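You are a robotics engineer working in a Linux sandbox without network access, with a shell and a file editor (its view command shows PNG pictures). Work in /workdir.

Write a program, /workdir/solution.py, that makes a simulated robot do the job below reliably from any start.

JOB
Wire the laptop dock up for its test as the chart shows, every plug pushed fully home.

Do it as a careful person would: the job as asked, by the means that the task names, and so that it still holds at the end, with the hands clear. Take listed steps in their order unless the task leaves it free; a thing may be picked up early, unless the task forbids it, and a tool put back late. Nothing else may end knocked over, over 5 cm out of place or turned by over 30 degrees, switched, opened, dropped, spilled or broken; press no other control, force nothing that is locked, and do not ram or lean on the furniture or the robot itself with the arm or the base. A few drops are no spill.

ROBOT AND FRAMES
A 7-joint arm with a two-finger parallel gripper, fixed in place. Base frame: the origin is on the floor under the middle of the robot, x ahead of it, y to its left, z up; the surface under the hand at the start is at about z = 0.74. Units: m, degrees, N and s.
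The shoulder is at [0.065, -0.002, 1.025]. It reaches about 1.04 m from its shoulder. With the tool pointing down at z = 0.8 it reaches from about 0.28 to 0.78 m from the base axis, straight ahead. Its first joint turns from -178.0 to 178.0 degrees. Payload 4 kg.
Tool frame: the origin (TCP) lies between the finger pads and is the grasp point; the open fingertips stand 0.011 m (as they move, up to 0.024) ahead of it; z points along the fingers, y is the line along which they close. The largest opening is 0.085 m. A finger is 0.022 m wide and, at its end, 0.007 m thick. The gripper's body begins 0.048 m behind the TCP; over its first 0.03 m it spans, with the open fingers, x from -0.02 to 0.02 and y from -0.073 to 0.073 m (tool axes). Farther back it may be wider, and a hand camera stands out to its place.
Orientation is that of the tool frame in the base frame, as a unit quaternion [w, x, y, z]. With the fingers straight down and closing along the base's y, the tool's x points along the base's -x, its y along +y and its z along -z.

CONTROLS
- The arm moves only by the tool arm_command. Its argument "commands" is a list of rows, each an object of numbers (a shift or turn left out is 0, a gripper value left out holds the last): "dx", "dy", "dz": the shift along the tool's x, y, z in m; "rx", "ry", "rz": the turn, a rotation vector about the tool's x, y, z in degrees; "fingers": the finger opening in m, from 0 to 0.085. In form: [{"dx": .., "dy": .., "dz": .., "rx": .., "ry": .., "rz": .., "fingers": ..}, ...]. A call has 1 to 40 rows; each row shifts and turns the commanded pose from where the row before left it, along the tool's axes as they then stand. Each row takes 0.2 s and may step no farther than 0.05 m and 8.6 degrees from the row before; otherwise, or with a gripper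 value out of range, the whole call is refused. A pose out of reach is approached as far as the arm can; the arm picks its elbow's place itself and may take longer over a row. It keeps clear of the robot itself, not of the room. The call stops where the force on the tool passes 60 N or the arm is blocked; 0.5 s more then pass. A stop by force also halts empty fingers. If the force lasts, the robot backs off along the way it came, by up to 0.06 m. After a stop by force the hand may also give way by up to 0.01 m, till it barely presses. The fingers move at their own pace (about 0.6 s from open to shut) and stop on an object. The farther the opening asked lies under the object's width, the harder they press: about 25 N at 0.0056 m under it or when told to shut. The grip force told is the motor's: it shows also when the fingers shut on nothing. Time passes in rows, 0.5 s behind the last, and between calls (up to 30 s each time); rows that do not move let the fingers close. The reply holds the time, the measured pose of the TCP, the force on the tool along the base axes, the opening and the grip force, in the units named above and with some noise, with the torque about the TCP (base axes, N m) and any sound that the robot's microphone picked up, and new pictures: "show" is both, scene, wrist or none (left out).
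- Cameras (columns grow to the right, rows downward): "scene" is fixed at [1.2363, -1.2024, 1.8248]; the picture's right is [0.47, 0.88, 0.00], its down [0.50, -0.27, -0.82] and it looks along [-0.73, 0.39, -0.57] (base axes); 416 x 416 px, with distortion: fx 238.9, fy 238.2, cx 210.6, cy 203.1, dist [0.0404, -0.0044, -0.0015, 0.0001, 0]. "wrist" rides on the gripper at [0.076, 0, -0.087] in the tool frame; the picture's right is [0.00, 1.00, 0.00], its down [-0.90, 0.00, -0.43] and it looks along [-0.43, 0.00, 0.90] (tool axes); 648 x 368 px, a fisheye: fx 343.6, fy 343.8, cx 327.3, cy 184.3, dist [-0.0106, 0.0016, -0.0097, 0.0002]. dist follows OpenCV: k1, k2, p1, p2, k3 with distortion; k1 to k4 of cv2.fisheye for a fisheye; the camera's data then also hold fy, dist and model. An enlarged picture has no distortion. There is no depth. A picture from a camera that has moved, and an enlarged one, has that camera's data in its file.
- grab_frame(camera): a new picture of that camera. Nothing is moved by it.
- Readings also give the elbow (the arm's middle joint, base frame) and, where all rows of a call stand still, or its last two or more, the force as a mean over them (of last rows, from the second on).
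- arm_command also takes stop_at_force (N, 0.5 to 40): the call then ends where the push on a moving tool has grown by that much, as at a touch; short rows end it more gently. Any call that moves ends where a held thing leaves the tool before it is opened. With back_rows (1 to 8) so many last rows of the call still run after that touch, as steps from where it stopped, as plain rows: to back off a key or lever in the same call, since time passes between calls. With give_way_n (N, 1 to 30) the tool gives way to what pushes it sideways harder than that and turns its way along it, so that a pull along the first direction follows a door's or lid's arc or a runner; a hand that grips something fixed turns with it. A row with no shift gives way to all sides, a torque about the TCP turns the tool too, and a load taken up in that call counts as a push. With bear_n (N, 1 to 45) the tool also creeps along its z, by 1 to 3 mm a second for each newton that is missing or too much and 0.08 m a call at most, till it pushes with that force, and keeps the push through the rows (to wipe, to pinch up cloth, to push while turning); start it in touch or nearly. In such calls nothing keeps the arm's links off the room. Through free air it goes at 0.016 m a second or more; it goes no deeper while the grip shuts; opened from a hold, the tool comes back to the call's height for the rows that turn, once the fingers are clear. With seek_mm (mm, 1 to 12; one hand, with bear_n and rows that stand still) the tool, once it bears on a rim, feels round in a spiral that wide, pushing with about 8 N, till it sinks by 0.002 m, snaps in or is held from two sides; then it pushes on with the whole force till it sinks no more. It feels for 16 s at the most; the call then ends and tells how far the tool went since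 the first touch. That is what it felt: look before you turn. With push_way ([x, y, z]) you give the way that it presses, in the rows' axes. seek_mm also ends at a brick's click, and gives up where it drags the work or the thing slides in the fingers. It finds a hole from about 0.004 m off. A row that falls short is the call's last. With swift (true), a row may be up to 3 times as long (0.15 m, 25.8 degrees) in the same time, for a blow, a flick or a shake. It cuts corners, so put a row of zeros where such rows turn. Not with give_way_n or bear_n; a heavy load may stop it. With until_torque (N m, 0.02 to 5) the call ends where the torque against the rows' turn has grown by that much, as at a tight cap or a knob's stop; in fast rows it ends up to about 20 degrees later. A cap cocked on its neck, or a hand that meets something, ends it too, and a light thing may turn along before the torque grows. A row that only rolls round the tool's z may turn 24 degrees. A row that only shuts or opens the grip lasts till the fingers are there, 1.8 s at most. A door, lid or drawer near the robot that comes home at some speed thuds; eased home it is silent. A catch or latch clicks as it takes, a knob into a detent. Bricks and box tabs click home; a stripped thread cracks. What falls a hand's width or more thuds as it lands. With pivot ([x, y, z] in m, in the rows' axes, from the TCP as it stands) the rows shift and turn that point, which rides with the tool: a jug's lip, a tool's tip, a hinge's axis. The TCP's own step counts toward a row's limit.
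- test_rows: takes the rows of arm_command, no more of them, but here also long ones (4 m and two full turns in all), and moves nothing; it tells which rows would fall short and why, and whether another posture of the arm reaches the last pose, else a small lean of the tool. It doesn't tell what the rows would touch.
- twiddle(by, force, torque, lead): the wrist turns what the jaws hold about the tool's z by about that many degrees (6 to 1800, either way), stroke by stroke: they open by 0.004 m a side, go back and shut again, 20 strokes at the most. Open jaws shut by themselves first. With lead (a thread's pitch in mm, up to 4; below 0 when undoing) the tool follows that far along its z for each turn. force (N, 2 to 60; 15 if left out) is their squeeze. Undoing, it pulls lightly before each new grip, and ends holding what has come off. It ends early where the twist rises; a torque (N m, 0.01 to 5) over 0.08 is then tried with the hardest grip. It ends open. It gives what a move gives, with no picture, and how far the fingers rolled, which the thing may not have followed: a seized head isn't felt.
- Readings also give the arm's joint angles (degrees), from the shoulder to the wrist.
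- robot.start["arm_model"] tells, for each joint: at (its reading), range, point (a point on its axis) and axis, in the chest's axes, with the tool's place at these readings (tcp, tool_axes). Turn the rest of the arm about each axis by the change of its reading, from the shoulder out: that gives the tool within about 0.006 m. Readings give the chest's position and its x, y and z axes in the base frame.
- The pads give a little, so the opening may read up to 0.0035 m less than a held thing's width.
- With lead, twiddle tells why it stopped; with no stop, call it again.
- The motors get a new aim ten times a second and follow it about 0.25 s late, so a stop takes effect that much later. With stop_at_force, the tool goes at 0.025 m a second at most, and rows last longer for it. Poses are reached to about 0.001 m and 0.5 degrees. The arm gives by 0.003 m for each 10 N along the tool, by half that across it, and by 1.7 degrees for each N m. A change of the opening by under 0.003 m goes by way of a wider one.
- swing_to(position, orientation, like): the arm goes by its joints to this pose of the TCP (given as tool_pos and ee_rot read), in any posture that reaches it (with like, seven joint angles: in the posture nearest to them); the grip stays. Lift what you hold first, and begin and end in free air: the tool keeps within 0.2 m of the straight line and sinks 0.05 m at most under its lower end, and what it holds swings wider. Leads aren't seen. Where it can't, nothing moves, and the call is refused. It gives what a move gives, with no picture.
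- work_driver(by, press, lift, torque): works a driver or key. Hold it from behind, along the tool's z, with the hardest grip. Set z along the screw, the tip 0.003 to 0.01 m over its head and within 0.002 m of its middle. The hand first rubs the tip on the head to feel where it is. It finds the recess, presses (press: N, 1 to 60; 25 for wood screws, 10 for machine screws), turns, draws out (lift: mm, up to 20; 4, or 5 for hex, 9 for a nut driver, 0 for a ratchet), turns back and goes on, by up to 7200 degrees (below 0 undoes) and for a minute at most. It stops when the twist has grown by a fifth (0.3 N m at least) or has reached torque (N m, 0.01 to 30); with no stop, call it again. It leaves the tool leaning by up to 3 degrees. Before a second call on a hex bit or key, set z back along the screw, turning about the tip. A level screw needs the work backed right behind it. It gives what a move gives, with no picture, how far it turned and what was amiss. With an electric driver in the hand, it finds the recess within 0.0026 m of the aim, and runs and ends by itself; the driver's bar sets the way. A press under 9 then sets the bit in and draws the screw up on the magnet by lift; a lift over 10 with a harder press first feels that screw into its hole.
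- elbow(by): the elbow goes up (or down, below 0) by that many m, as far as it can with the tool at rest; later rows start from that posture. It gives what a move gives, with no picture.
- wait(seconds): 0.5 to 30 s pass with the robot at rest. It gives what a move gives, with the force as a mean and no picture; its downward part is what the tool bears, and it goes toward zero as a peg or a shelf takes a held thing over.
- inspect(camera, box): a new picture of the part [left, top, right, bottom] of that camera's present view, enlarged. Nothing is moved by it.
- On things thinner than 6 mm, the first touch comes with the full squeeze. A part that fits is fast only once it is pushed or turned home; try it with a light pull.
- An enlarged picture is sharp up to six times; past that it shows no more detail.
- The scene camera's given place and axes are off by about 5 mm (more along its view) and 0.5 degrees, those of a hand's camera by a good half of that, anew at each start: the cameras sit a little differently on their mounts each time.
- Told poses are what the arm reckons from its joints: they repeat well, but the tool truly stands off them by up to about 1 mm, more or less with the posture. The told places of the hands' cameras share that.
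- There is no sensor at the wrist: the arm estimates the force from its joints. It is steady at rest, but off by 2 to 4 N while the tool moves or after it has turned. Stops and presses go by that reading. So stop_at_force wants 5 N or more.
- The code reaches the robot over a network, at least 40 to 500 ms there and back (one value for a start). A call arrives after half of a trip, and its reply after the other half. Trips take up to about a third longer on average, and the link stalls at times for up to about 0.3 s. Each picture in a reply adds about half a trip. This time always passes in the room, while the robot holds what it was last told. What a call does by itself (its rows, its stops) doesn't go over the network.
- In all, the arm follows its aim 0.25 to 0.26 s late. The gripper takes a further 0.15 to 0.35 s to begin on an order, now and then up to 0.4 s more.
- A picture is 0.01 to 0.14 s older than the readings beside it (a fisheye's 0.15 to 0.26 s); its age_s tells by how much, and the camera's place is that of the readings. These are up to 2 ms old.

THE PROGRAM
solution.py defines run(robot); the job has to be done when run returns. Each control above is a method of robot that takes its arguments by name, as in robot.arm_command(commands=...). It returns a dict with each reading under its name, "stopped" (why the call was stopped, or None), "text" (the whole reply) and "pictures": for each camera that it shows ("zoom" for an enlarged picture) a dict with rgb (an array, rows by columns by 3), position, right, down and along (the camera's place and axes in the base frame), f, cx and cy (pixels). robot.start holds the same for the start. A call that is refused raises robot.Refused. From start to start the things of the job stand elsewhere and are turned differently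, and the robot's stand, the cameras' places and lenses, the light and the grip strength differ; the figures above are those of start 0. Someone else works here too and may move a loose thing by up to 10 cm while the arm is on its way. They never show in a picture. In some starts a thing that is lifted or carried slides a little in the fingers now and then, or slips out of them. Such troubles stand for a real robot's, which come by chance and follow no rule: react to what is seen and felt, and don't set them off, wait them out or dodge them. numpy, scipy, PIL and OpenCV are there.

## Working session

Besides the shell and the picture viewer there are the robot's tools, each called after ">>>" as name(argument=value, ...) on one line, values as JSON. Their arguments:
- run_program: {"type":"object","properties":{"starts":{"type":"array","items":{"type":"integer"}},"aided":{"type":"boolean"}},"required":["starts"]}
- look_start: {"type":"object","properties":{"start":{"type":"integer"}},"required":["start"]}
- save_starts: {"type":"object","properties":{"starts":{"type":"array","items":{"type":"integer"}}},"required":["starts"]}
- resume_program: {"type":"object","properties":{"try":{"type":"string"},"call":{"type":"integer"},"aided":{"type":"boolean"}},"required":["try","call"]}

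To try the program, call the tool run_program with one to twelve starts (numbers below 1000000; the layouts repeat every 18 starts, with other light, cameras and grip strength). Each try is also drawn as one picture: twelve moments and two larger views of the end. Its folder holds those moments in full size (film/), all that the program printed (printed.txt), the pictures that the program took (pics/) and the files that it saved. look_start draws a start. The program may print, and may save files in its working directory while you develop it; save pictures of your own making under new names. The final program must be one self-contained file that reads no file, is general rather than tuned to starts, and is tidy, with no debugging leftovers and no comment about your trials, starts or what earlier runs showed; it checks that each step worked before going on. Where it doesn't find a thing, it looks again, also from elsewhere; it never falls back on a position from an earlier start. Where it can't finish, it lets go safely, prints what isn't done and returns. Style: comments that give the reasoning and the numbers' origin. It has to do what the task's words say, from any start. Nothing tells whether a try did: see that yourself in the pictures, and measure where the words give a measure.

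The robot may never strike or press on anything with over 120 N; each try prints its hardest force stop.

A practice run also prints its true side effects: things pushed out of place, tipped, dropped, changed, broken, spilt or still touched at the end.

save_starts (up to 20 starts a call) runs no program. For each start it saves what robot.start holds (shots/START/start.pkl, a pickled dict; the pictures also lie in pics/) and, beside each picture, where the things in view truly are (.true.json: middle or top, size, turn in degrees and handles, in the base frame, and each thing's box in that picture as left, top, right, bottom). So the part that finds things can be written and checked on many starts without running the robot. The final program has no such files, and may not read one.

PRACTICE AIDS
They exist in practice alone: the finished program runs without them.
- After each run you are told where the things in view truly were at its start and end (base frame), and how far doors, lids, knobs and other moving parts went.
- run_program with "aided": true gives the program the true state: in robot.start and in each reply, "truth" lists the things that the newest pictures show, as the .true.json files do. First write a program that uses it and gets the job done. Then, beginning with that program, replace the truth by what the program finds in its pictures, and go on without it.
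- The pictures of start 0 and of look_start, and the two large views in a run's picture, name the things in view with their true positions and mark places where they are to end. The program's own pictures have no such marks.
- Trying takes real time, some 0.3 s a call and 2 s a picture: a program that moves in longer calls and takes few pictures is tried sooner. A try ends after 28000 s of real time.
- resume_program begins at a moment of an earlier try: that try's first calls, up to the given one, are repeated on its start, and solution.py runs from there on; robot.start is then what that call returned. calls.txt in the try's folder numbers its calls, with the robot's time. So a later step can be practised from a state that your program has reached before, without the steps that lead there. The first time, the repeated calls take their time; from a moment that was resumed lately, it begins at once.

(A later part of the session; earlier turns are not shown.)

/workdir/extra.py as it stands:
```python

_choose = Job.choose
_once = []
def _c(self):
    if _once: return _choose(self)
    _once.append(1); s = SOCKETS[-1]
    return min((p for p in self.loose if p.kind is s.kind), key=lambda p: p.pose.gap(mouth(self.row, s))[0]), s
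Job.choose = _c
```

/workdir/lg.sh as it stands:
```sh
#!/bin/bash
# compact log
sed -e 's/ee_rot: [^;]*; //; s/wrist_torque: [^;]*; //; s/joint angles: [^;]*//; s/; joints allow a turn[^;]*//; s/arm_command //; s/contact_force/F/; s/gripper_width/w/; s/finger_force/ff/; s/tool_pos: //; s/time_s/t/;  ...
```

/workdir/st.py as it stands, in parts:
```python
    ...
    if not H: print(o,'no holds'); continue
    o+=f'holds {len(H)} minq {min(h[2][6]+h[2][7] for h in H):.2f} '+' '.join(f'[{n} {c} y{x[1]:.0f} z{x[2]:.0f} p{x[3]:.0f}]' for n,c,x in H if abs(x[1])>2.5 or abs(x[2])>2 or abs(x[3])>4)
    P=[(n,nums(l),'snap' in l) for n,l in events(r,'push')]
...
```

>>> run_program(starts=[1021,2050,2120,2119,2135,2163,2092,2040,2063,2016,2041,2128])

```text
start 1021: the program ran to its end; ended at 503 s after 230 calls; force stops 0; side effects: none; picture: runs/034_start1021/film.png
truly, at the start (base frame, m): yellow network lead middle [0.326, 0.402, 0.743]; yellow network plug middle [0.355, 0.474, 0.746], turned -50.0 degrees; yellow network plug middle [0.403, 0.417, 0.746], turned -50.0 degrees; black video lead middle [0.214, 0.403, 0.742]; black video plug middle [0.235, 0.574, 0.745], turned -60.0 degrees; black video plug middle [0.372, 0.333, 0.745], turned -60.0 degrees; blue data lead middle [0.501, 0.213, 0.743]; blue data plug middle [0.507, 0.295, 0.745], turned -39.0 degrees; blue data plug middle [0.58, 0.237, 0.745], turned -39.0 degrees; red power lead middle [0.488, 0.15, 0.742]; red power plug middle [0.448, 0.325, 0.745], turned -42.0 degrees; red power plug middle [0.667, 0.13, 0.745], turned -42.0 degrees; blue banded hard disk middle [0.718, -0.049, 0.796], turned -45.0 degrees; red banded hard disk middle [0.747, -0.078,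 0.796], turned -45.0 degrees
truly, at the end (base frame, m): yellow network lead middle [0.368, 0.427, 0.776]; yellow network plug middle [0.39, 0.501, 0.782], turned -45.0 degrees; yellow network plug middle [0.443, 0.448, 0.782], turned -45.0 degrees; black video lead middle [0.302, 0.438, 0.756]; black video plug middle [0.276, 0.608, 0.782], turned -45.0 degrees; black video plug middle [0.471, 0.412, 0.782], turned -45.0 degrees; blue data lead middle [0.522, 0.266, 0.777]; blue data plug middle [0.537, 0.347, 0.782], turned -45.0 degrees; blue data plug middle [0.603, 0.281, 0.782], turned -45.0 degrees; red power lead middle [0.535, 0.203, 0.757]; red power plug middle [0.504, 0.38, 0.782], turned -45.0 degrees; red power plug middle [0.712, 0.173, 0.782], turned -45.0 degrees; wiring chart middle [0.647, 0.557, 0.915], turned -46.0 degrees
All eight plugs are home.

start 2050: the program ran to its end; ended at 720 s after 320 calls; force stops 0; side effects: none; picture: runs/034_start2050/film.png
truly, at the start (base frame, m): yellow network lead middle [0.301, 0.356, 0.743]; yellow network plug middle [0.287, 0.432, 0.746], turned -18.0 degrees; yellow network plug middle [0.358, 0.408, 0.746], turned -18.0 degrees; black video lead middle [0.237, 0.364, 0.742]; black video plug middle [0.196, 0.532, 0.745], turned -40.0 degrees; black video plug middle [0.409, 0.354, 0.745], turned -40.0 degrees; blue data lead middle [0.434, 0.135, 0.743]; blue data plug middle [0.409, 0.213, 0.745], turned -17.0 degrees; blue data plug middle [0.498, 0.187, 0.745], turned -17.0 degrees; red power lead middle [0.385, 0.138, 0.736]; red power plug middle [0.35, 0.317, 0.746], turned -42.0 degrees; red power plug middle [0.561, 0.111, 0.745], turned -44.0 degrees
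truly, at the end (base frame, m): yellow network lead middle [0.333, 0.391, 0.776]; yellow network plug middle [0.354, 0.466, 0.782], turned -45.0 degrees; yellow network plug middle [0.407, 0.413, 0.782], turned -45.0 degrees; black video lead middle [0.266, 0.404, 0.756]; black video plug middle [0.24, 0.573, 0.782], turned -45.0 degrees; black video plug middle [0.436, 0.377, 0.782], turned -45.0 degrees; blue data lead middle [0.486, 0.231, 0.777]; blue data plug middle [0.502, 0.312, 0.782], turned -45.0 degrees; blue data plug middle [0.567, 0.246, 0.782], turned -45.0 degrees; red power lead middle [0.499, 0.169, 0.757]; red power plug middle [0.469, 0.345, 0.782], turned -45.0 degrees; red power plug middle [0.676, 0.137, 0.782], turned -45.0 degrees; wiring chart middle [0.668, 0.467, 0.915], turned -44.0 degrees
All eight plugs are home.

start 2120: the program ran to its end; ended at 439 s after 224 calls; force stops 0; side effects: none; picture: runs/034_start2120/film.png
truly, at the start (base frame, m): yellow network lead middle [0.349, 0.463, 0.743]; yellow network plug middle [0.358, 0.54, 0.746], turned -35.0 degrees; yellow network plug middle [0.419, 0.497, 0.746], turned -35.0 degrees; black video lead middle [0.29, 0.438, 0.742]; black video plug middle [0.266, 0.609, 0.745], turned -45.0 degrees; black video plug middle [0.461, 0.412, 0.745], turned -45.0 degrees; blue data lead middle [0.523, 0.278, 0.743]; blue data plug middle [0.532, 0.36, 0.745], turned -40.0 degrees; blue data plug middle [0.603, 0.3, 0.745], turned -40.0 degrees; red power lead middle [0.497, 0.209, 0.742]; red power plug middle [0.508, 0.389, 0.745], turned -58.0 degrees; red power plug middle [0.663, 0.14, 0.745], turned -58.0 degrees; blue banded hard disk middle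 [0.753, -0.013, 0.796], turned -45.0 degrees
truly, at the end (base frame, m): yellow network lead middle [0.403, 0.462, 0.776]; yellow network plug middle [0.425, 0.537, 0.782], turned -45.0 degrees; yellow network plug middle [0.478, 0.484, 0.782], turned -45.0 degrees; black video lead middle [0.337, 0.475, 0.756]; black video plug middle [0.311, 0.644, 0.782], turned -45.0 degrees; black video plug middle [0.507, 0.448, 0.782], turned -45.0 degrees; blue data lead middle [0.557, 0.301, 0.778]; blue data plug middle [0.572, 0.382, 0.782], turned -45.0 degrees; blue data plug middle [0.638, 0.317, 0.782], turned -45.0 degrees; red power lead middle [0.57, 0.239, 0.757]; red power plug middle [0.54, 0.415, 0.782], turned -45.0 degrees; red power plug middle [0.747, 0.208, 0.782], turned -45.0 degrees; wiring chart middle [0.661, 0.57, 0.915], turned -40.0 degrees
All eight plugs are home.

start 2119: the program ran to its end; ended at 429 s after 219 calls; force stops 0; side effects: none; picture: runs/034_start2119/film.png
truly, at the start (base frame, m): yellow network lead middle [0.326, 0.402, 0.743]; yellow network plug middle [0.355, 0.474, 0.746], turned -50.0 degrees; yellow network plug middle [0.403, 0.417, 0.746], turned -50.0 degrees; black video lead middle [0.214, 0.403, 0.742]; black video plug middle [0.235, 0.574, 0.745], turned -60.0 degrees; black video plug middle [0.372, 0.333, 0.745], turned -60.0 degrees; blue data lead middle [0.501, 0.213, 0.743]; blue data plug middle [0.507, 0.295, 0.745], turned -39.0 degrees; blue data plug middle [0.58, 0.237, 0.745], turned -39.0 degrees; red power lead middle [0.488, 0.15, 0.742]; red power plug middle [0.448, 0.325, 0.745], turned -42.0 degrees; red power plug middle [0.667, 0.13, 0.745], turned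 -42.0 degrees; blue banded hard disk middle [0.718, -0.049, 0.796], turned -45.0 degrees
truly, at the end (base frame, m): yellow network lead middle [0.368, 0.427, 0.776]; yellow network plug middle [0.39, 0.501, 0.782], turned -45.0 degrees; yellow network plug middle [0.443, 0.448, 0.782], turned -45.0 degrees; black video lead middle [0.302, 0.438, 0.756]; black video plug middle [0.276, 0.608, 0.782], turned -45.0 degrees; black video plug middle [0.472, 0.412, 0.782], turned -45.0 degrees; blue data lead middle [0.522, 0.266, 0.777]; blue data plug middle [0.537, 0.347, 0.782], turned -45.0 degrees; blue data plug middle [0.603, 0.281, 0.782], turned -45.0 degrees; red power lead middle [0.535, 0.203, 0.756]; red power plug middle [0.504, 0.38, 0.782], turned -45.0 degrees; red power plug middle [0.711, 0.173, 0.781], turned -45.0 degrees; wiring chart middle [0.647, 0.557, 0.915], turned -46.0 degrees
All eight plugs are home.

start 2135: the program ran to its end; ended at 505 s after 222 calls; force stops 0; side effects: none; picture: runs/034_start2135/film.png
truly, at the start (base frame, m): yellow network lead middle [0.263, 0.251, 0.745]; yellow network plug middle [0.292, 0.323, 0.746], turned -51.0 degrees; yellow network plug middle [0.34, 0.265, 0.747], turned -52.0 degrees; black video lead middle [0.237, 0.311, 0.743]; black video plug middle [0.209, 0.482, 0.745], turned -44.0 degrees; black video plug middle [0.408, 0.289, 0.745], turned -44.0 degrees; blue data lead middle [0.431, 0.074, 0.743]; blue data plug middle [0.416, 0.154, 0.745], turned -25.0 degrees; blue data plug middle [0.5, 0.119, 0.745], turned -23.0 degrees; red power lead middle [0.442, 0.046, 0.742]; red power plug middle [0.44, 0.226, 0.745], turned -50.0 degrees; red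 power plug middle [0.613, -0.009, 0.745], turned -54.0 degrees; wiring chart middle [0.643, 0.417, 0.915], turned -43.0 degrees; blue banded hard disk middle [0.682, -0.155, 0.796], turned -45.0 degrees
truly, at the end (base frame, m): yellow network lead middle [0.333, 0.321, 0.774]; yellow network plug middle [0.354, 0.395, 0.782], turned -45.0 degrees; yellow network plug middle [0.407, 0.342, 0.782], turned -45.0 degrees; black video lead middle [0.273, 0.347, 0.769]; black video plug middle [0.24, 0.502, 0.782], turned -45.0 degrees; black video plug middle [0.436, 0.306, 0.782], turned -45.0 degrees; blue data lead middle [0.486, 0.16, 0.777]; blue data plug middle [0.501, 0.241, 0.782], turned -45.0 degrees; blue data plug middle [0.567, 0.175, 0.782], turned -45.0 degrees; red power lead middle [0.5, 0.097, 0.757]; red power plug middle [0.469, 0.274, 0.782], turned -45.0 degrees; red power plug middle [0.676, 0.067, 0.782], turned -45.0 degrees; wiring chart middle [0.643, 0.417, 0.915], turned -43.0 degrees
All eight plugs are home.

start 2163: the program ran to its end; ended at 401 s after 212 calls; force stops 0; side effects: none; picture: runs/034_start2163/film.png
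truly, at the start (base frame, m): yellow network lead middle [0.329, 0.3, 0.747]; yellow network plug middle [0.326, 0.382, 0.746], turned -27.0 degrees; yellow network plug middle [0.407, 0.33, 0.749], turned -43.0 degrees; black video lead middle [0.28, 0.303, 0.742]; black video plug middle [0.224, 0.468, 0.745], turned -32.0 degrees; black video plug middle [0.453, 0.316, 0.745], turned -36.0 degrees; blue data lead middle [0.459, 0.119, 0.746]; blue data plug middle [0.465, 0.201, 0.745], turned -38.0 degrees; blue data plug middle [0.537, 0.146, 0.745], turned -37.0 degrees; red power lead middle [0.51, 0.095, 0.742]; red power plug middle [0.484, 0.274, 0.745], turned -46.0 degrees; red power plug middle [0.688, 0.062, 0.745], turned -46.0 degrees; wiring chart middle [0.689, 0.464, 0.915], turned -45.0 degrees
truly, at the end (base frame, m): yellow network lead middle [0.368, 0.356, 0.78]; yellow network plug middle [0.39, 0.431, 0.782], turned -45.0 degrees; yellow network plug middle [0.443, 0.378, 0.782], turned -45.0 degrees; black video lead middle [0.302, 0.367, 0.756]; black video plug middle [0.276, 0.537, 0.782], turned -45.0 degrees; black video plug middle [0.472, 0.341, 0.782], turned -45.0 degrees; blue data lead middle [0.522, 0.195, 0.777]; blue data plug middle [0.537, 0.276, 0.782], turned -45.0 degrees; blue data plug middle [0.603, 0.211, 0.782], turned -45.0 degrees; red power lead middle [0.535, 0.132, 0.757]; red power plug middle [0.504, 0.309, 0.782], turned -45.0 degrees; red power plug middle [0.712, 0.102, 0.782], turned -45.0 degrees; wiring chart middle [0.689, 0.464, 0.915], turned -45.0 degrees
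All eight plugs are home.

start 2092: the program ran to its end; ended at 429 s after 216 calls; force stops 0; side effects: none; picture: runs/034_start2092/film.png
truly, at the start (base frame, m): yellow network lead middle [0.332, 0.401, 0.743]; yellow network plug middle [0.348, 0.477, 0.746], turned -40.0 degrees; yellow network plug middle [0.405, 0.429, 0.746], turned -40.0 degrees; black video lead middle [0.23, 0.373, 0.742]; black video plug middle [0.253, 0.544, 0.745], turned -61.0 degrees; black video plug middle [0.387, 0.302, 0.745], turned -60.0 degrees; blue data lead middle [0.429, 0.184, 0.743]; blue data plug middle [0.433, 0.267, 0.745], turned -37.0 degrees; blue data plug middle [0.507, 0.211, 0.745], turned -37.0 degrees; red power lead middle [0.391, 0.17, 0.731]; red power plug middle [0.374, 0.347, 0.746], turned -50.0 degrees
truly, at the end (base frame, m): yellow network lead middle [0.368, 0.427, 0.776]; yellow network plug middle [0.39, 0.501, 0.782], turned -45.0 degrees; yellow network plug middle [0.443, 0.448, 0.782], turned -45.0 degrees; black video lead middle [0.302, 0.439, 0.757]; black video plug middle [0.276, 0.608, 0.782], turned -45.0 degrees; black video plug middle [0.471, 0.412, 0.782], turned -45.0 degrees; blue data lead middle [0.522, 0.266, 0.777]; blue data plug middle [0.537, 0.347, 0.782], turned -45.0 degrees; blue data plug middle [0.603, 0.281, 0.782], turned -45.0 degrees; red power lead middle [0.534, 0.205, 0.757]; red power plug middle [0.504, 0.38, 0.782], turned -45.0 degrees; red power plug middle [0.712, 0.173, 0.782], turned -45.0 degrees; wiring chart middle [0.708, 0.475, 0.915], turned -37.0 degrees
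All eight plugs are home.

start 2040: the program ran to its end; ended at 430 s after 218 calls; force stops 0; side effects: none; picture: runs/034_start2040/film.png
truly, at the start (base frame, m): yellow network lead middle [0.373, 0.429, 0.743]; yellow network plug middle [0.397, 0.503, 0.746], turned -47.0 degrees; yellow network plug middle [0.448, 0.448, 0.746], turned -47.0 degrees; black video lead middle [0.314, 0.426, 0.742]; black video plug middle [0.278, 0.595, 0.745], turned -41.0 degrees; black video plug middle [0.486, 0.413, 0.745], turned -41.0 degrees; blue data lead middle [0.549, 0.266, 0.743]; blue data plug middle [0.56, 0.348, 0.745], turned -41.0 degrees; blue data plug middle [0.629, 0.287, 0.745], turned -41.0 degrees; red power lead middle [0.501, 0.147, 0.738]; red power plug middle [0.409, 0.302, 0.745], turned -24.0 degrees; red power plug middle [0.676, 0.183, 0.745], turned -24.0 degrees; blue port board middle [0.046, 0.728, 0.758], turned -45.0 degrees; charging board middle [0.105, 0.787, 0.76], turned -45.0 degrees
truly, at the end (base frame, m): yellow network lead middle [0.403, 0.462, 0.776]; yellow network plug middle [0.425, 0.537, 0.782], turned -45.0 degrees; yellow network plug middle [0.478, 0.484, 0.782], turned -45.0 degrees; black video lead middle [0.338, 0.474, 0.756]; black video plug middle [0.311, 0.644, 0.782], turned -45.0 degrees; black video plug middle [0.507, 0.448, 0.782], turned -45.0 degrees; blue data lead middle [0.557, 0.301, 0.777]; blue data plug middle [0.572, 0.382, 0.782], turned -45.0 degrees; blue data plug middle [0.638, 0.317, 0.782], turned -45.0 degrees; red power lead middle [0.57, 0.24, 0.758]; red power plug middle [0.54, 0.415, 0.782], turned -45.0 degrees; red power plug middle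 [0.747, 0.208, 0.782], turned -45.0 degrees; wiring chart middle [0.712, 0.568, 0.915], turned -49.0 degrees
All eight plugs are home.

start 2063: the program ran to its end; ended at 435 s after 215 calls; force stops 0; side effects: none; picture: runs/034_start2063/film.png
truly, at the start (base frame, m): yellow network lead middle [0.263, 0.251, 0.745]; yellow network plug middle [0.292, 0.323, 0.746], turned -51.0 degrees; yellow network plug middle [0.34, 0.265, 0.747], turned -52.0 degrees; black video lead middle [0.237, 0.311, 0.743]; black video plug middle [0.209, 0.482, 0.745], turned -44.0 degrees; black video plug middle [0.408, 0.289, 0.745], turned -44.0 degrees; blue data lead middle [0.431, 0.074, 0.743]; blue data plug middle [0.416, 0.154, 0.745], turned -25.0 degrees; blue data plug middle [0.5, 0.119, 0.745], turned -23.0 degrees; red power lead middle [0.442, 0.046, 0.742]; red power plug middle [0.44, 0.226, 0.745], turned -50.0 degrees; red power plug middle [0.613, -0.009, 0.745], turned -54.0 degrees; charging board middle [0.035, 0.646, 0.76], turned -45.0 degrees; blue port board middle [-0.025, 0.586, 0.758], turned -45.0 degrees
truly, at the end (base frame, m): yellow network lead middle [0.333, 0.321, 0.774]; yellow network plug middle [0.354, 0.395, 0.782], turned -45.0 degrees; yellow network plug middle [0.407, 0.342, 0.782], turned -45.0 degrees; black video lead middle [0.272, 0.348, 0.768]; black video plug middle [0.24, 0.502, 0.782], turned -45.0 degrees; black video plug middle [0.436, 0.306, 0.781], turned -45.0 degrees; blue data lead middle [0.486, 0.16, 0.777]; blue data plug middle [0.501, 0.241, 0.782], turned -45.0 degrees; blue data plug middle [0.567, 0.175, 0.782], turned -45.0 degrees; red power lead middle [0.5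, 0.097, 0.757]; red power plug middle [0.469, 0.274, 0.782], turned -45.0 degrees; red power plug middle [0.676, 0.067, 0.782], turned -45.0 degrees; wiring chart middle [0.643, 0.417, 0.915], turned -43.0 degrees
All eight plugs are home.

start 2016: the program ran to its end; ended at 645 s after 286 calls; force stops 0; side effects: none; picture: runs/034_start2016/film.png
truly, at the start (base frame, m): yellow network lead middle [0.117, 0.416, 0.743]; yellow network plug middle [0.079, 0.484, 0.746], turned 0.0 degrees; yellow network plug middle [0.154, 0.485, 0.746], turned 1.0 degrees; black video lead middle [0.056, 0.356, 0.736]; black video plug middle [-0.059, 0.484, 0.745], turned -11.0 degrees; black video plug middle [0.214, 0.43, 0.746], turned -12.0 degrees; blue data lead middle [0.419, 0.469, 0.743]; blue data plug middle [0.348, 0.511, 0.745], turned 25.0 degrees; blue data plug middle [0.433, 0.55, 0.745], turned 25.0 degrees; red power lead middle [0.308, 0.382, 0.742]; red power plug middle [0.218, 0.539, 0.745], turned -25.0 degrees; red power plug middle [0.485, 0.417, 0.745], turned -25.0 degrees; blue port board middle [-0.332, 0.447, 0.758], turned 0.0 degrees; charging board middle [-0.332, 0.531, 0.76], turned 0.0 degrees; pink parts rest middle [-0.38, 0.483, 0.747], turned 0.0 degrees; yellow clock cell middle [-0.382, 0.531, 0.757], turned 0.0 degrees
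truly, at the end (base frame, m): yellow network lead middle [0.109, 0.512, 0.776]; yellow network plug middle [0.071, 0.58, 0.782], turned 0.0 degrees; yellow network plug middle [0.146, 0.58, 0.782], turned 0.0 degrees; black video lead middle [0.053, 0.474, 0.757]; black video plug middle [-0.085, 0.575, 0.782], turned 0.0 degrees; black video plug middle [0.192, 0.575, 0.782], turned 0.0 degrees; blue data lead middle [0.331, 0.507, 0.776]; blue data plug middle [0.284, 0.575, 0.782], turned 0.0 degrees; blue data plug middle [0.377, 0.575, 0.782], turned 0.0 degrees; red power lead middle [0.383, 0.472, 0.757]; red power plug middle [0.238, 0.575, 0.782], turned 0.0 degrees; red power plug middle [0.531, 0.575, 0.782], turned 0.0 degrees; wiring chart middle [0.177, 0.779, 0.915], turned 2.0 degrees
All eight plugs are home.

start 2041: the program ran to its end; ended at 425 s after 212 calls; force stops 0; side effects: none; picture: runs/034_start2041/film.png
truly, at the start (base frame, m): yellow network lead middle [0.368, 0.337, 0.743]; yellow network plug middle [0.367, 0.415, 0.746], turned -28.0 degrees; yellow network plug middle [0.434, 0.38, 0.746], turned -28.0 degrees; black video lead middle [0.27, 0.358, 0.742]; black video plug middle [0.284, 0.53, 0.745], turned -58.0 degrees; black video plug middle [0.431, 0.295, 0.745], turned -58.0 degrees; blue data plug middle [0.534, 0.238, 0.745], turned -33.0 degrees; blue data plug middle [0.612, 0.187, 0.745], turned -33.0 degrees; red power lead middle [0.543, 0.131, 0.742]; red power plug middle [0.534, 0.311, 0.745], turned -52.0 degrees; blue port board middle [0.046, 0.657, 0.758], turned -45.0 degrees; charging board middle [0.105, 0.716, 0.76], turned -45.0 degrees
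truly, at the end (base frame, m): yellow network lead middle [0.403, 0.392, 0.776]; yellow network plug middle [0.425, 0.466, 0.782], turned -45.0 degrees; yellow network plug middle [0.478, 0.413, 0.782], turned -45.0 degrees; black video lead middle [0.338, 0.403, 0.757]; black video plug middle [0.311, 0.573, 0.782], turned -45.0 degrees; black video plug middle [0.507, 0.377, 0.782], turned -45.0 degrees; blue data lead middle [0.557, 0.231, 0.777]; blue data plug middle [0.572, 0.312, 0.782], turned -45.0 degrees; blue data plug middle [0.638, 0.246, 0.782], turned -45.0 degrees; red power lead middle [0.57, 0.169, 0.757]; red power plug middle [0.54, 0.345, 0.782], turned -45.0 degrees; red power plug middle [0.747, 0.137, 0.782], turned -45.0 degrees; wiring chart middle [0.665, 0.503, 0.915], turned -47.0 degrees
All eight plugs are home.

start 2128: the program ran to its end; ended at 498 s after 223 calls; force stops 0; side effects: none; picture: runs/034_start2128/film.png
truly, at the start (base frame, m): yellow network lead middle [0.332, 0.401, 0.743]; yellow network plug middle [0.348, 0.477, 0.746], turned -40.0 degrees; yellow network plug middle [0.405, 0.429, 0.746], turned -40.0 degrees; black video lead middle [0.23, 0.373, 0.742]; black video plug middle [0.387, 0.302, 0.745], turned -60.0 degrees; blue data lead middle [0.429, 0.184, 0.743]; blue data plug middle [0.433, 0.267, 0.745], turned -37.0 degrees; blue data plug middle [0.507, 0.211, 0.745], turned -37.0 degrees; red power lead middle [0.391, 0.17, 0.731]; red power plug middle [0.374, 0.347, 0.746], turned -50.0 degrees; red power plug middle [0.564, 0.124, 0.746], turned -48.0 degrees; blue banded hard disk middle [0.718, -0.049, 0.796], turned -45.0 degrees; red banded hard disk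 middle [0.747, -0.078, 0.796], turned -45.0 degrees; grooved wall middle [0.698, -0.172, 0.771], turned -45.0 degrees; grooved wall middle [0.654, -0.216, 0.771], turned -45.0 degrees; yellow banded hard disk middle [0.777, -0.108, 0.796], turned -45.0 degrees
truly, at the end (base frame, m): yellow network lead middle [0.368, 0.427, 0.775]; yellow network plug middle [0.389, 0.501, 0.782], turned -45.0 degrees; yellow network plug middle [0.443, 0.448, 0.782], turned -45.0 degrees; black video lead middle [0.303, 0.438, 0.756]; black video plug middle [0.276, 0.608, 0.782], turned -45.0 degrees; black video plug middle [0.472, 0.412, 0.782], turned -45.0 degrees; blue data lead middle [0.522, 0.266, 0.777]; blue data plug middle [0.537, 0.347, 0.782], turned -45.0 degrees; blue data plug middle [0.603, 0.281, 0.782], turned -45.0 degrees; red power lead middle [0.534, 0.204, 0.757]; red power plug middle [0.504, 0.38, 0.782], turned -45.0 degrees; red power plug middle [0.712, 0.173, 0.782], turned -45.0 degrees; wiring chart middle [0.708, 0.475, 0.915], turned -37.0 degrees
All eight plugs are home.
```

```bash
cd /workdir && sed -i "s/^    o+=f'holds/    if not H: print(o,'no holds'); continue\n    o+=f'holds/" st.py && python3 st.py 024
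```

```text
(no output)
```

```bash
cd /workdir && python3 st.py 034; ./lg.sh runs/034_start2050 330 | grep -E '^# .*(loose|match|chart)' | head -14
```

```text
start1021: holds 8 minq 1.83  first 4.0..7.4 pushes 16 nosnap [] Fmax 20 seat 0.0..1.4 sk 0.2 q 0.93 nosock 0 looks 17 swings 21 closeq 1.75 heard  TR []
start2016: holds 8 minq 1.79  first 3.1..6.9 pushes 16 nosnap [] Fmax 21 seat -0.8..1.3 sk 0.3 q 0.91 nosock 0 looks 15 swings 69 closeq 1.97 heard  TR []
start2040: holds 8 minq 1.76  first 4.5..6.9 pushes 16 nosnap [] Fmax 18 seat 0.6..2.6 sk 0.2 q 0.83 nosock 0 looks 15 swings 14 closeq 1.98 heard  TR []
start2041: holds 8 minq 1.79  first 3.7..6.6 pushes 16 nosnap [] Fmax 19 seat 0.0..0.7 sk 0.3 q 0.87 nosock 0 looks 12 swings 14 closeq 1.73 heard  TR []
start2050: holds 8 minq 1.84  first 4.1..7.3 pushes 16 nosnap [] Fmax 20 seat -0.0..1.6 sk 0.2 q 0.93 nosock 0 looks 40 swings 54 closeq 1.14 heard  TR []
start2063: holds 8 minq 1.81  first 3.9..6.7 pushes 16 nosnap [] Fmax 20 seat 0.5..1.0 sk 0.3 q 0.93 nosock 0 looks 12 swings 16 closeq 1.83 heard  TR []
start2092: holds 8 minq 1.84 [136 black y1 z-1 p6] first 4.0..6.8 pushes 16 nosnap [] Fmax 23 seat -2.1..0.3 sk 0.2 q 0.93 nosock 1 looks 15 swings 13 closeq 1.87 heard  TR []
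start2119: holds 8 minq 1.84  first 4.2..7.0 pushes 16 nosnap [] Fmax 18 seat 0.1..1.6 sk 0.1 q 0.94 nosock 0 looks 14 swings 17 closeq 1.92 heard  TR []
start2120: holds 8 minq 1.84  first 3.7..6.7 pushes 16 nosnap [] Fmax 19 seat 0.5..1.1 sk 0.2 q 0.88 nosock 0 looks 18 swings 14 closeq 1.95 heard  TR []
start2128: holds 8 minq 1.84  first 4.4..6.9 pushes 16 nosnap [] Fmax 18 seat 0.5..1.2 sk 0.1 q 0.94 nosock 0 looks 15 swings 18 closeq 1.96 heard  TR []
start2135: holds 8 minq 1.84  first 3.7..6.8 pushes 16 nosnap [] Fmax 21 seat 0.4..1.1 sk 0.3 q 0.94 nosock 0 looks 12 swings 22 closeq 1.94 heard  TR []
start2163: holds 8 minq 1.84  first 4.0..7.1 pushes 16 nosnap [] Fmax 20 seat 0.4..0.7 sk 0.1 q 0.91 nosock 0 looks 12 swings 14 closeq 1.99 heard  TR []
# [4] match_row 0.7546 [0.4623 0.3731 0.738 ]
# [18] chart teal 0.7426 [108]
# [18] chart printed orange 0.7439 [126]
# [20] loose [('yellow', 2.08, [-0.102, -0.038], 22), ('blue', 3.06, [0.149, -0.092], 27), ('blue', 2.61, [0.066, -0.137], 29), ('black', 2.54, [-0.028, -0.035], 7), ('black', 1.01, [-0.068, -0.237], -73), ('red', 2.44, [0.254, -0.1], 1), ('red', 2.12, [-0.041, -0.104], 0)]
# [22] loose [('yellow', 2.08, [-0.102, -0.038], 22), ('blue', 3.06, [0.149, -0.092], 27), ('blue', 2.61, [0.066, -0.137], 29), ('black', 2.79, [-0.027, -0.036], 5), ('black', 2.35, [-0.303, -0.061], 8), ('red', 2.44, [0.254, -0.1], 1), ('red', 2.12, [-0.041, -0.104], 0)]
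# [24] loose [('yellow', 2.08, [-0.102, -0.038], 22), ('blue', 3.06, [0.149, -0.092], 27), ('blue', 2.61, [0.066, -0.137], 29), ('black', 2.79, [-0.027, -0.036], 5), ('black', 2.46, [-0.303, -0.061], 6), ('red', 2.44, [0.254, -0.1], 1), ('red', 2.31, [-0.041, -0.105], 5)]
# [26] loose [('yellow', 2.14, [-0.105, -0.039], 27), ('yellow', 1.28, [-0.169, -0.073], 23), ('blue', 3.06, [0.149, -0.092], 27), ('blue', 2.61, [0.066, -0.137], 29), ('black', 2.79, [-0.027, -0.036], 5), ('black', 2.46, [-0.303, -0.061], 6), ('red', 2.59, [0.254, -0.101], 1), ('red', 2.31, [-0.041, -0.105], 5)]
# [33] loose [('yellow', 2.14, [-0.105, -0.039], 27), ('yellow', 1.28, [-0.169, -0.073], 23), ('blue', 3.06, [0.149, -0.092], 27), ('blue', 2.61, [0.066, -0.137], 29), ('black', 2.79, [-0.027, -0.036], 5), ('black', 2.46, [-0.303, -0.061], 6), ('red', 2.83, [0.255, -0.099], 0), ('red', 2.31, [-0.041, -0.105], 5)]
# [54] loose [('yellow', 2.24, [-0.105, -0.039], 29), ('blue', 3.09, [0.179, -0.057], -25), ('black', 2.85, [-0.027, -0.035], 7), ('black', 1.09, [-0.071, -0.239], -73), ('red', 2.65, [0.255, -0.1], 1), ('red', 2.18, [-0.041, -0.104], 0)]
# [61] loose [('yellow', 2.25, [-0.104, -0.039], 26), ('blue', 3.09, [0.179, -0.057], -25), ('black', 2.96, [-0.027, -0.036], 5), ('black', 1.71, [-0.3, -0.06], 5), ('red', 2.65, [0.255, -0.1], 1), ('red', 2.39, [-0.042, -0.104], 4)]
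# [63] loose [('yellow', 2.25, [-0.104, -0.039], 26), ('blue', 3.09, [0.179, -0.057], -25), ('black', 2.96, [-0.027, -0.036], 5), ('black', 2.48, [-0.304, -0.061], 6), ('red', 2.65, [0.255, -0.1], 1), ('red', 2.39, [-0.042, -0.104], 4)]
# [65] loose [('yellow', 2.39, [-0.106, -0.04], 28), ('yellow', 1.41, [-0.169, -0.072], 23), ('blue', 3.09, [0.179, -0.057], -25), ('black', 2.96, [-0.027, -0.036], 5), ('black', 2.48, [-0.304, -0.061], 6), ('red', 2.65, [0.255, -0.1], 1), ('red', 2.39, [-0.042, -0.104], 4)]
# [72] loose [('yellow', 2.39, [-0.106, -0.04], 28), ('yellow', 1.41, [-0.169, -0.072], 23), ('blue', 3.09, [0.179, -0.057], -25), ('black', 2.96, [-0.027, -0.036], 5), ('black', 2.48, [-0.304, -0.061], 6), ('red', 2.65, [0.255, -0.1], 1), ('red', 2.39, [-0.042, -0.104], 4)]
# [91] loose [('yellow', 2.05, [-0.105, -0.039], 29), ('black', 2.69, [-0.028, -0.035], 7), ('black', 1.06, [-0.073, -0.239], -73), ('red', 2.52, [0.255, -0.1], 1), ('red', 2.11, [-0.042, -0.103], 2)]
```

```bash
cd /workdir && ls && cat build.sh && wc -l src/*.py && cat src/1_head.py src/2_*.py
```

```text
__pycache__
build.sh
dev.py
dev_tail.py
e1.py
e10.py
e11.py
e12.py
e13.py
e2.py
e3.py
e4.py
e5.py
e6.py
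e7.py
e8.py
e9.py
exp1.py
exp2.py
exp3.py
extra.py
faults.py
lg.sh
lib0.py
meas.py
meas2.py
mkfaults.py
mkresume.py
mont.py
pics
plan1.py
plan2.py
pv.py
resume.py
runs
shots
sim.py
solution.py
src
st.py
start0
sub.py
t1.py
t10.py
t11.py
t12.py
t13.py
t14.py
t15.py
t16.py
t17.py
t18.py
t19.py
t2.py
t20.py
t21.py
t22.py
t23.py
t24.py
t25.py
t26.py
t27.py
t28.py
t29.py
t3.py
t30.py
t31.py
t32.py
t33.py
t4.py
t5.py
t6.py
t7.py
t8.py
t9.py
v
vw.py
#!/bin/bash
# build.sh [extra.py]: development build with the recorder
cd /workdir; cat src/[1-9]_*.py "$@" dev_tail.py > solution.py; python3 -m py_compile solution.py
   68 src/1_head.py
  125 src/2_geom.py
  127 src/3_view.py
  217 src/4_arm.py
  146 src/5_bench.py
  220 src/6_plugs.py
  139 src/7_survey.py
  120 src/8_grips.py
  372 src/9_job.py
 1534 total
"""Wire the laptop dock as its chart shows.

The hand camera finds the row of devices, is calibrated on the row's sockets and
reads the chart. Then, plug by plug: look the bench over, choose a plug that lies
free, fit its shape to close pictures, pick it up, measure it in the fingers, line
it up with its socket and push it home. At the end every seat is looked at again.

Units are m, degrees and N. The row's frame has x to the right along the devices,
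y into them and z up; its origin is on the bench under the middle of the dock's
face. A plug's frame has y toward its tip and z toward its white label; its origin
is the middle of the body's front, which meets the socket's mouth when it is home.
"""
from collections import Counter, namedtuple
from contextlib import suppress
from functools import lru_cache
from itertools import chain, product

import cv2
import numpy as np
from numpy.lib.stride_tricks import sliding_window_view
from scipy import ndimage
from scipy.optimize import least_squares
from scipy.spatial.transform import Rotation

UP = np.array([0.0, 0.0, 1.0])
BENCH_Z = 0.74  # from the task; measured anew on the sockets

# The equipment's sizes, measured in enlarged pictures. A plug is a box with rounded
# edges, a metal tip ahead, a conical boot behind and a label half as wide as itself.
Kind = namedtuple("Kind", "colour use width height body tip hole")
NETWORK = Kind("yellow", "network", 0.015, 0.013, 0.026, 0.013, (0.0129, 0.0091))
VIDEO = Kind("black", "video", 0.020, 0.011, 0.032, 0.009, (0.0151, 0.0057))
POWER = Kind("red", "power", 0.011, 0.011, 0.032, 0.009, (0.0067, 0.0067))
DATA = Kind("blue", "data", 0.016, 0.010, 0.032, 0.009, (0.0132, 0.0057))
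KINDS = (NETWORK, DATA, VIDEO, POWER)
ROUNDING = 0.0015
BOOT_LENGTH, BOOT_RADII, LEAD_RADIUS = 0.009, (0.0040, 0.0028), 0.002
LABEL_SPAN, LABEL_RISE = (-0.016, -0.006), 0.0002

Socket = namedtuple("Socket", "name kind x")
SOCKETS = (
    Socket("monitor VIDEO", VIDEO, -0.300),
    Socket("switch 1", NETWORK, -0.196), Socket("switch 2", NETWORK, -0.144),
    Socket("dock NET", NETWORK, -0.069), Socket("dock VIDEO", VIDEO, -0.023),
    Socket("dock POWER", POWER, 0.023), Socket("dock DATA", DATA, 0.069),
    Socket("disk DATA", DATA, 0.162),
    Socket("supply 12 V", POWER, 0.260), Socket("supply 19 V", POWER, 0.316),
)
SOCKET_HEIGHT = 0.0418
# What stands on the bench, as boxes (least and most x, y, z in the row's frame):
# the low devices, the power supply, the monitor's screen and the chart.
FIXTURES = np.array([
    [[-0.362, 0.0, -0.1], [0.215, 0.08, 0.072]],
    [[0.225, 0.0, -0.1], [0.350, 0.08, 0.092]],
    [[-0.362, 0.035, -0.1], [-0.236, 0.08, 0.170]],
    [[-0.300, 0.095, -0.1], [0.300, 0.30, 0.360]],
])
MAT = np.array([[-0.41, -0.245], [0.41, 0.0]])  # the bench in front of the devices
# The robot's own camera mast and its head, as boxes in the base frame, from scene pictures.
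MAST = np.array([[[-0.085, 0.15, 0.74], [-0.035, 0.20, 1.55]],
                 [[-0.070, 0.07, 1.47], [0.045, 0.29, 1.59]]])
OPEN = 0.085


class Trouble(Exception):
    """A step did not work; the text says which."""


# ---------------------------------------------------------------- geometry

def turn(rotvec_deg):
    return Rotation.from_rotvec(rotvec_deg, degrees=True).as_matrix()


def rotvec(matrix):
    return Rotation.from_matrix(matrix).as_rotvec(degrees=True)


def unit(v):
    return v / (np.linalg.norm(v, axis=-1, keepdims=True) + 1e-12)


def level(heading):
    """The level unit vector with that heading."""
    return np.array([np.cos(np.radians(heading)), np.sin(np.radians(heading)), 0.0])


def heading_of(v):
    return np.degrees(np.arctan2(v[1], v[0]))


def wrap(angle):
    return (angle + 180.0) % 360.0 - 180.0


class Pose:
    """A frame: its origin p and its axes, the columns of R."""

    def __init__(self, p, R):
        self.p, self.R = np.array(p, float), np.array(R, float)

    def __mul__(self, other):
        return Pose(self.p + self.R @ other.p, self.R @ other.R)

    def inverse(self):
        return Pose(-self.R.T @ self.p, self.R.T)

    def out(self, points):
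        """Points given in this frame, in the frame round it."""
        return np.asarray(points) @ self.R.T + self.p

    def into(self, points):
        return (np.asarray(points) - self.p) @ self.R

    def shifted(self, by):
        return Pose(self.p + by, self.R)

    def toward(self, other, share):
        return Pose(self.p + share * (other.p - self.p),
                    self.R @ turn(share * rotvec(self.R.T @ other.R)))

    def gap(self, other):
        """Distance (m) and angle (degrees) to another pose."""
        return np.linalg.norm(other.p - self.p), np.linalg.norm(rotvec(self.R.T @ other.R))


def at_least(pose, height):
    return pose.shifted(max(0.0, height - pose.p[2]) * UP)


def tool_axes(heading, lean):
    """Fingers down and leaning toward the heading, the camera behind them."""
    ahead, s, c = level(heading), np.sin(np.radians(lean)), np.cos(np.radians(lean))
    x, z = -ahead * c - UP * s, ahead * s - UP * c
    return np.column_stack([x, np.cross(z, x), z])


def lean_of(tool):
    return -np.degrees(np.arcsin(tool.R[2, 0]))


def tool_pose(reply):
    w, x, y, z = reply["ee_rot"]
    return Pose(reply["tool_pos"], Rotation.from_quat([x, y, z, w]).as_matrix())


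def camera_pose(picture):
    axes = np.column_stack([picture["right"], picture["down"], picture["along"]])
    return Pose(picture["position"], Rotation.from_matrix(axes).as_matrix())


def upright(point, heading):
    """A level frame whose y has that heading."""
    return Pose(point, np.column_stack([level(heading - 90), level(heading), UP]))


def grid(box, step):
    """Points that fill a box, given as its least and its most corner."""
    lines = [np.linspace(a, b, int(np.ceil(abs(b - a) / step)) + 1) for a, b in zip(*box)]
    return np.stack(np.meshgrid(*lines), -1).reshape(-1, len(lines))


def box_distance(points, box):
    return np.linalg.norm(points - np.clip(points, box[0], box[1]), axis=-1)


def fingertip(opening):
    """How far the fingertips stand ahead of the TCP: 0.011 open, 0.024 nearly shut.

    They ride on a parallelogram of 57 mm links that is upright at an opening of 10 mm.
    """
    return 0.0243 - 0.057 + np.sqrt(0.057 ** 2 - (opening / 2 - 0.005) ** 2)


def finger_boxes(opening):
    """Both pads, then the links behind them and the gripper's body, in the tool frame."""
    half, tip = opening / 2, fingertip(opening)
    parts = [(0.011, half, half + 0.0075, tip - 0.038, tip),
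             (0.014, half + 0.005, half + 0.026, tip - 0.052, tip - 0.019),
             (0.020, half + 0.005, max(half + 0.032, 0.050), tip - 0.075, tip - 0.038)]
    boxes = [np.sort([[-x, side * inner, back], [x, side * outer, front]], axis=0)
             for x, inner, outer, back, front in parts for side in (1, -1)]
    return boxes + [np.array([[-0.020, -0.073, -0.078], [0.020, 0.073, -0.048]])]


@lru_cache(maxsize=64)
def hand_points(opening):
    """Points all over the hand, with generous boxes for its base and its camera."""
    base = [[-0.042, -0.055, -0.200], [0.042, 0.055, -0.078]]
    camera = [[0.048, -0.030, -0.135], [0.112, 0.030, -0.072]]
    return np.vstack([grid(box, 0.015) for box in finger_boxes(opening) + [base, camera]])
```

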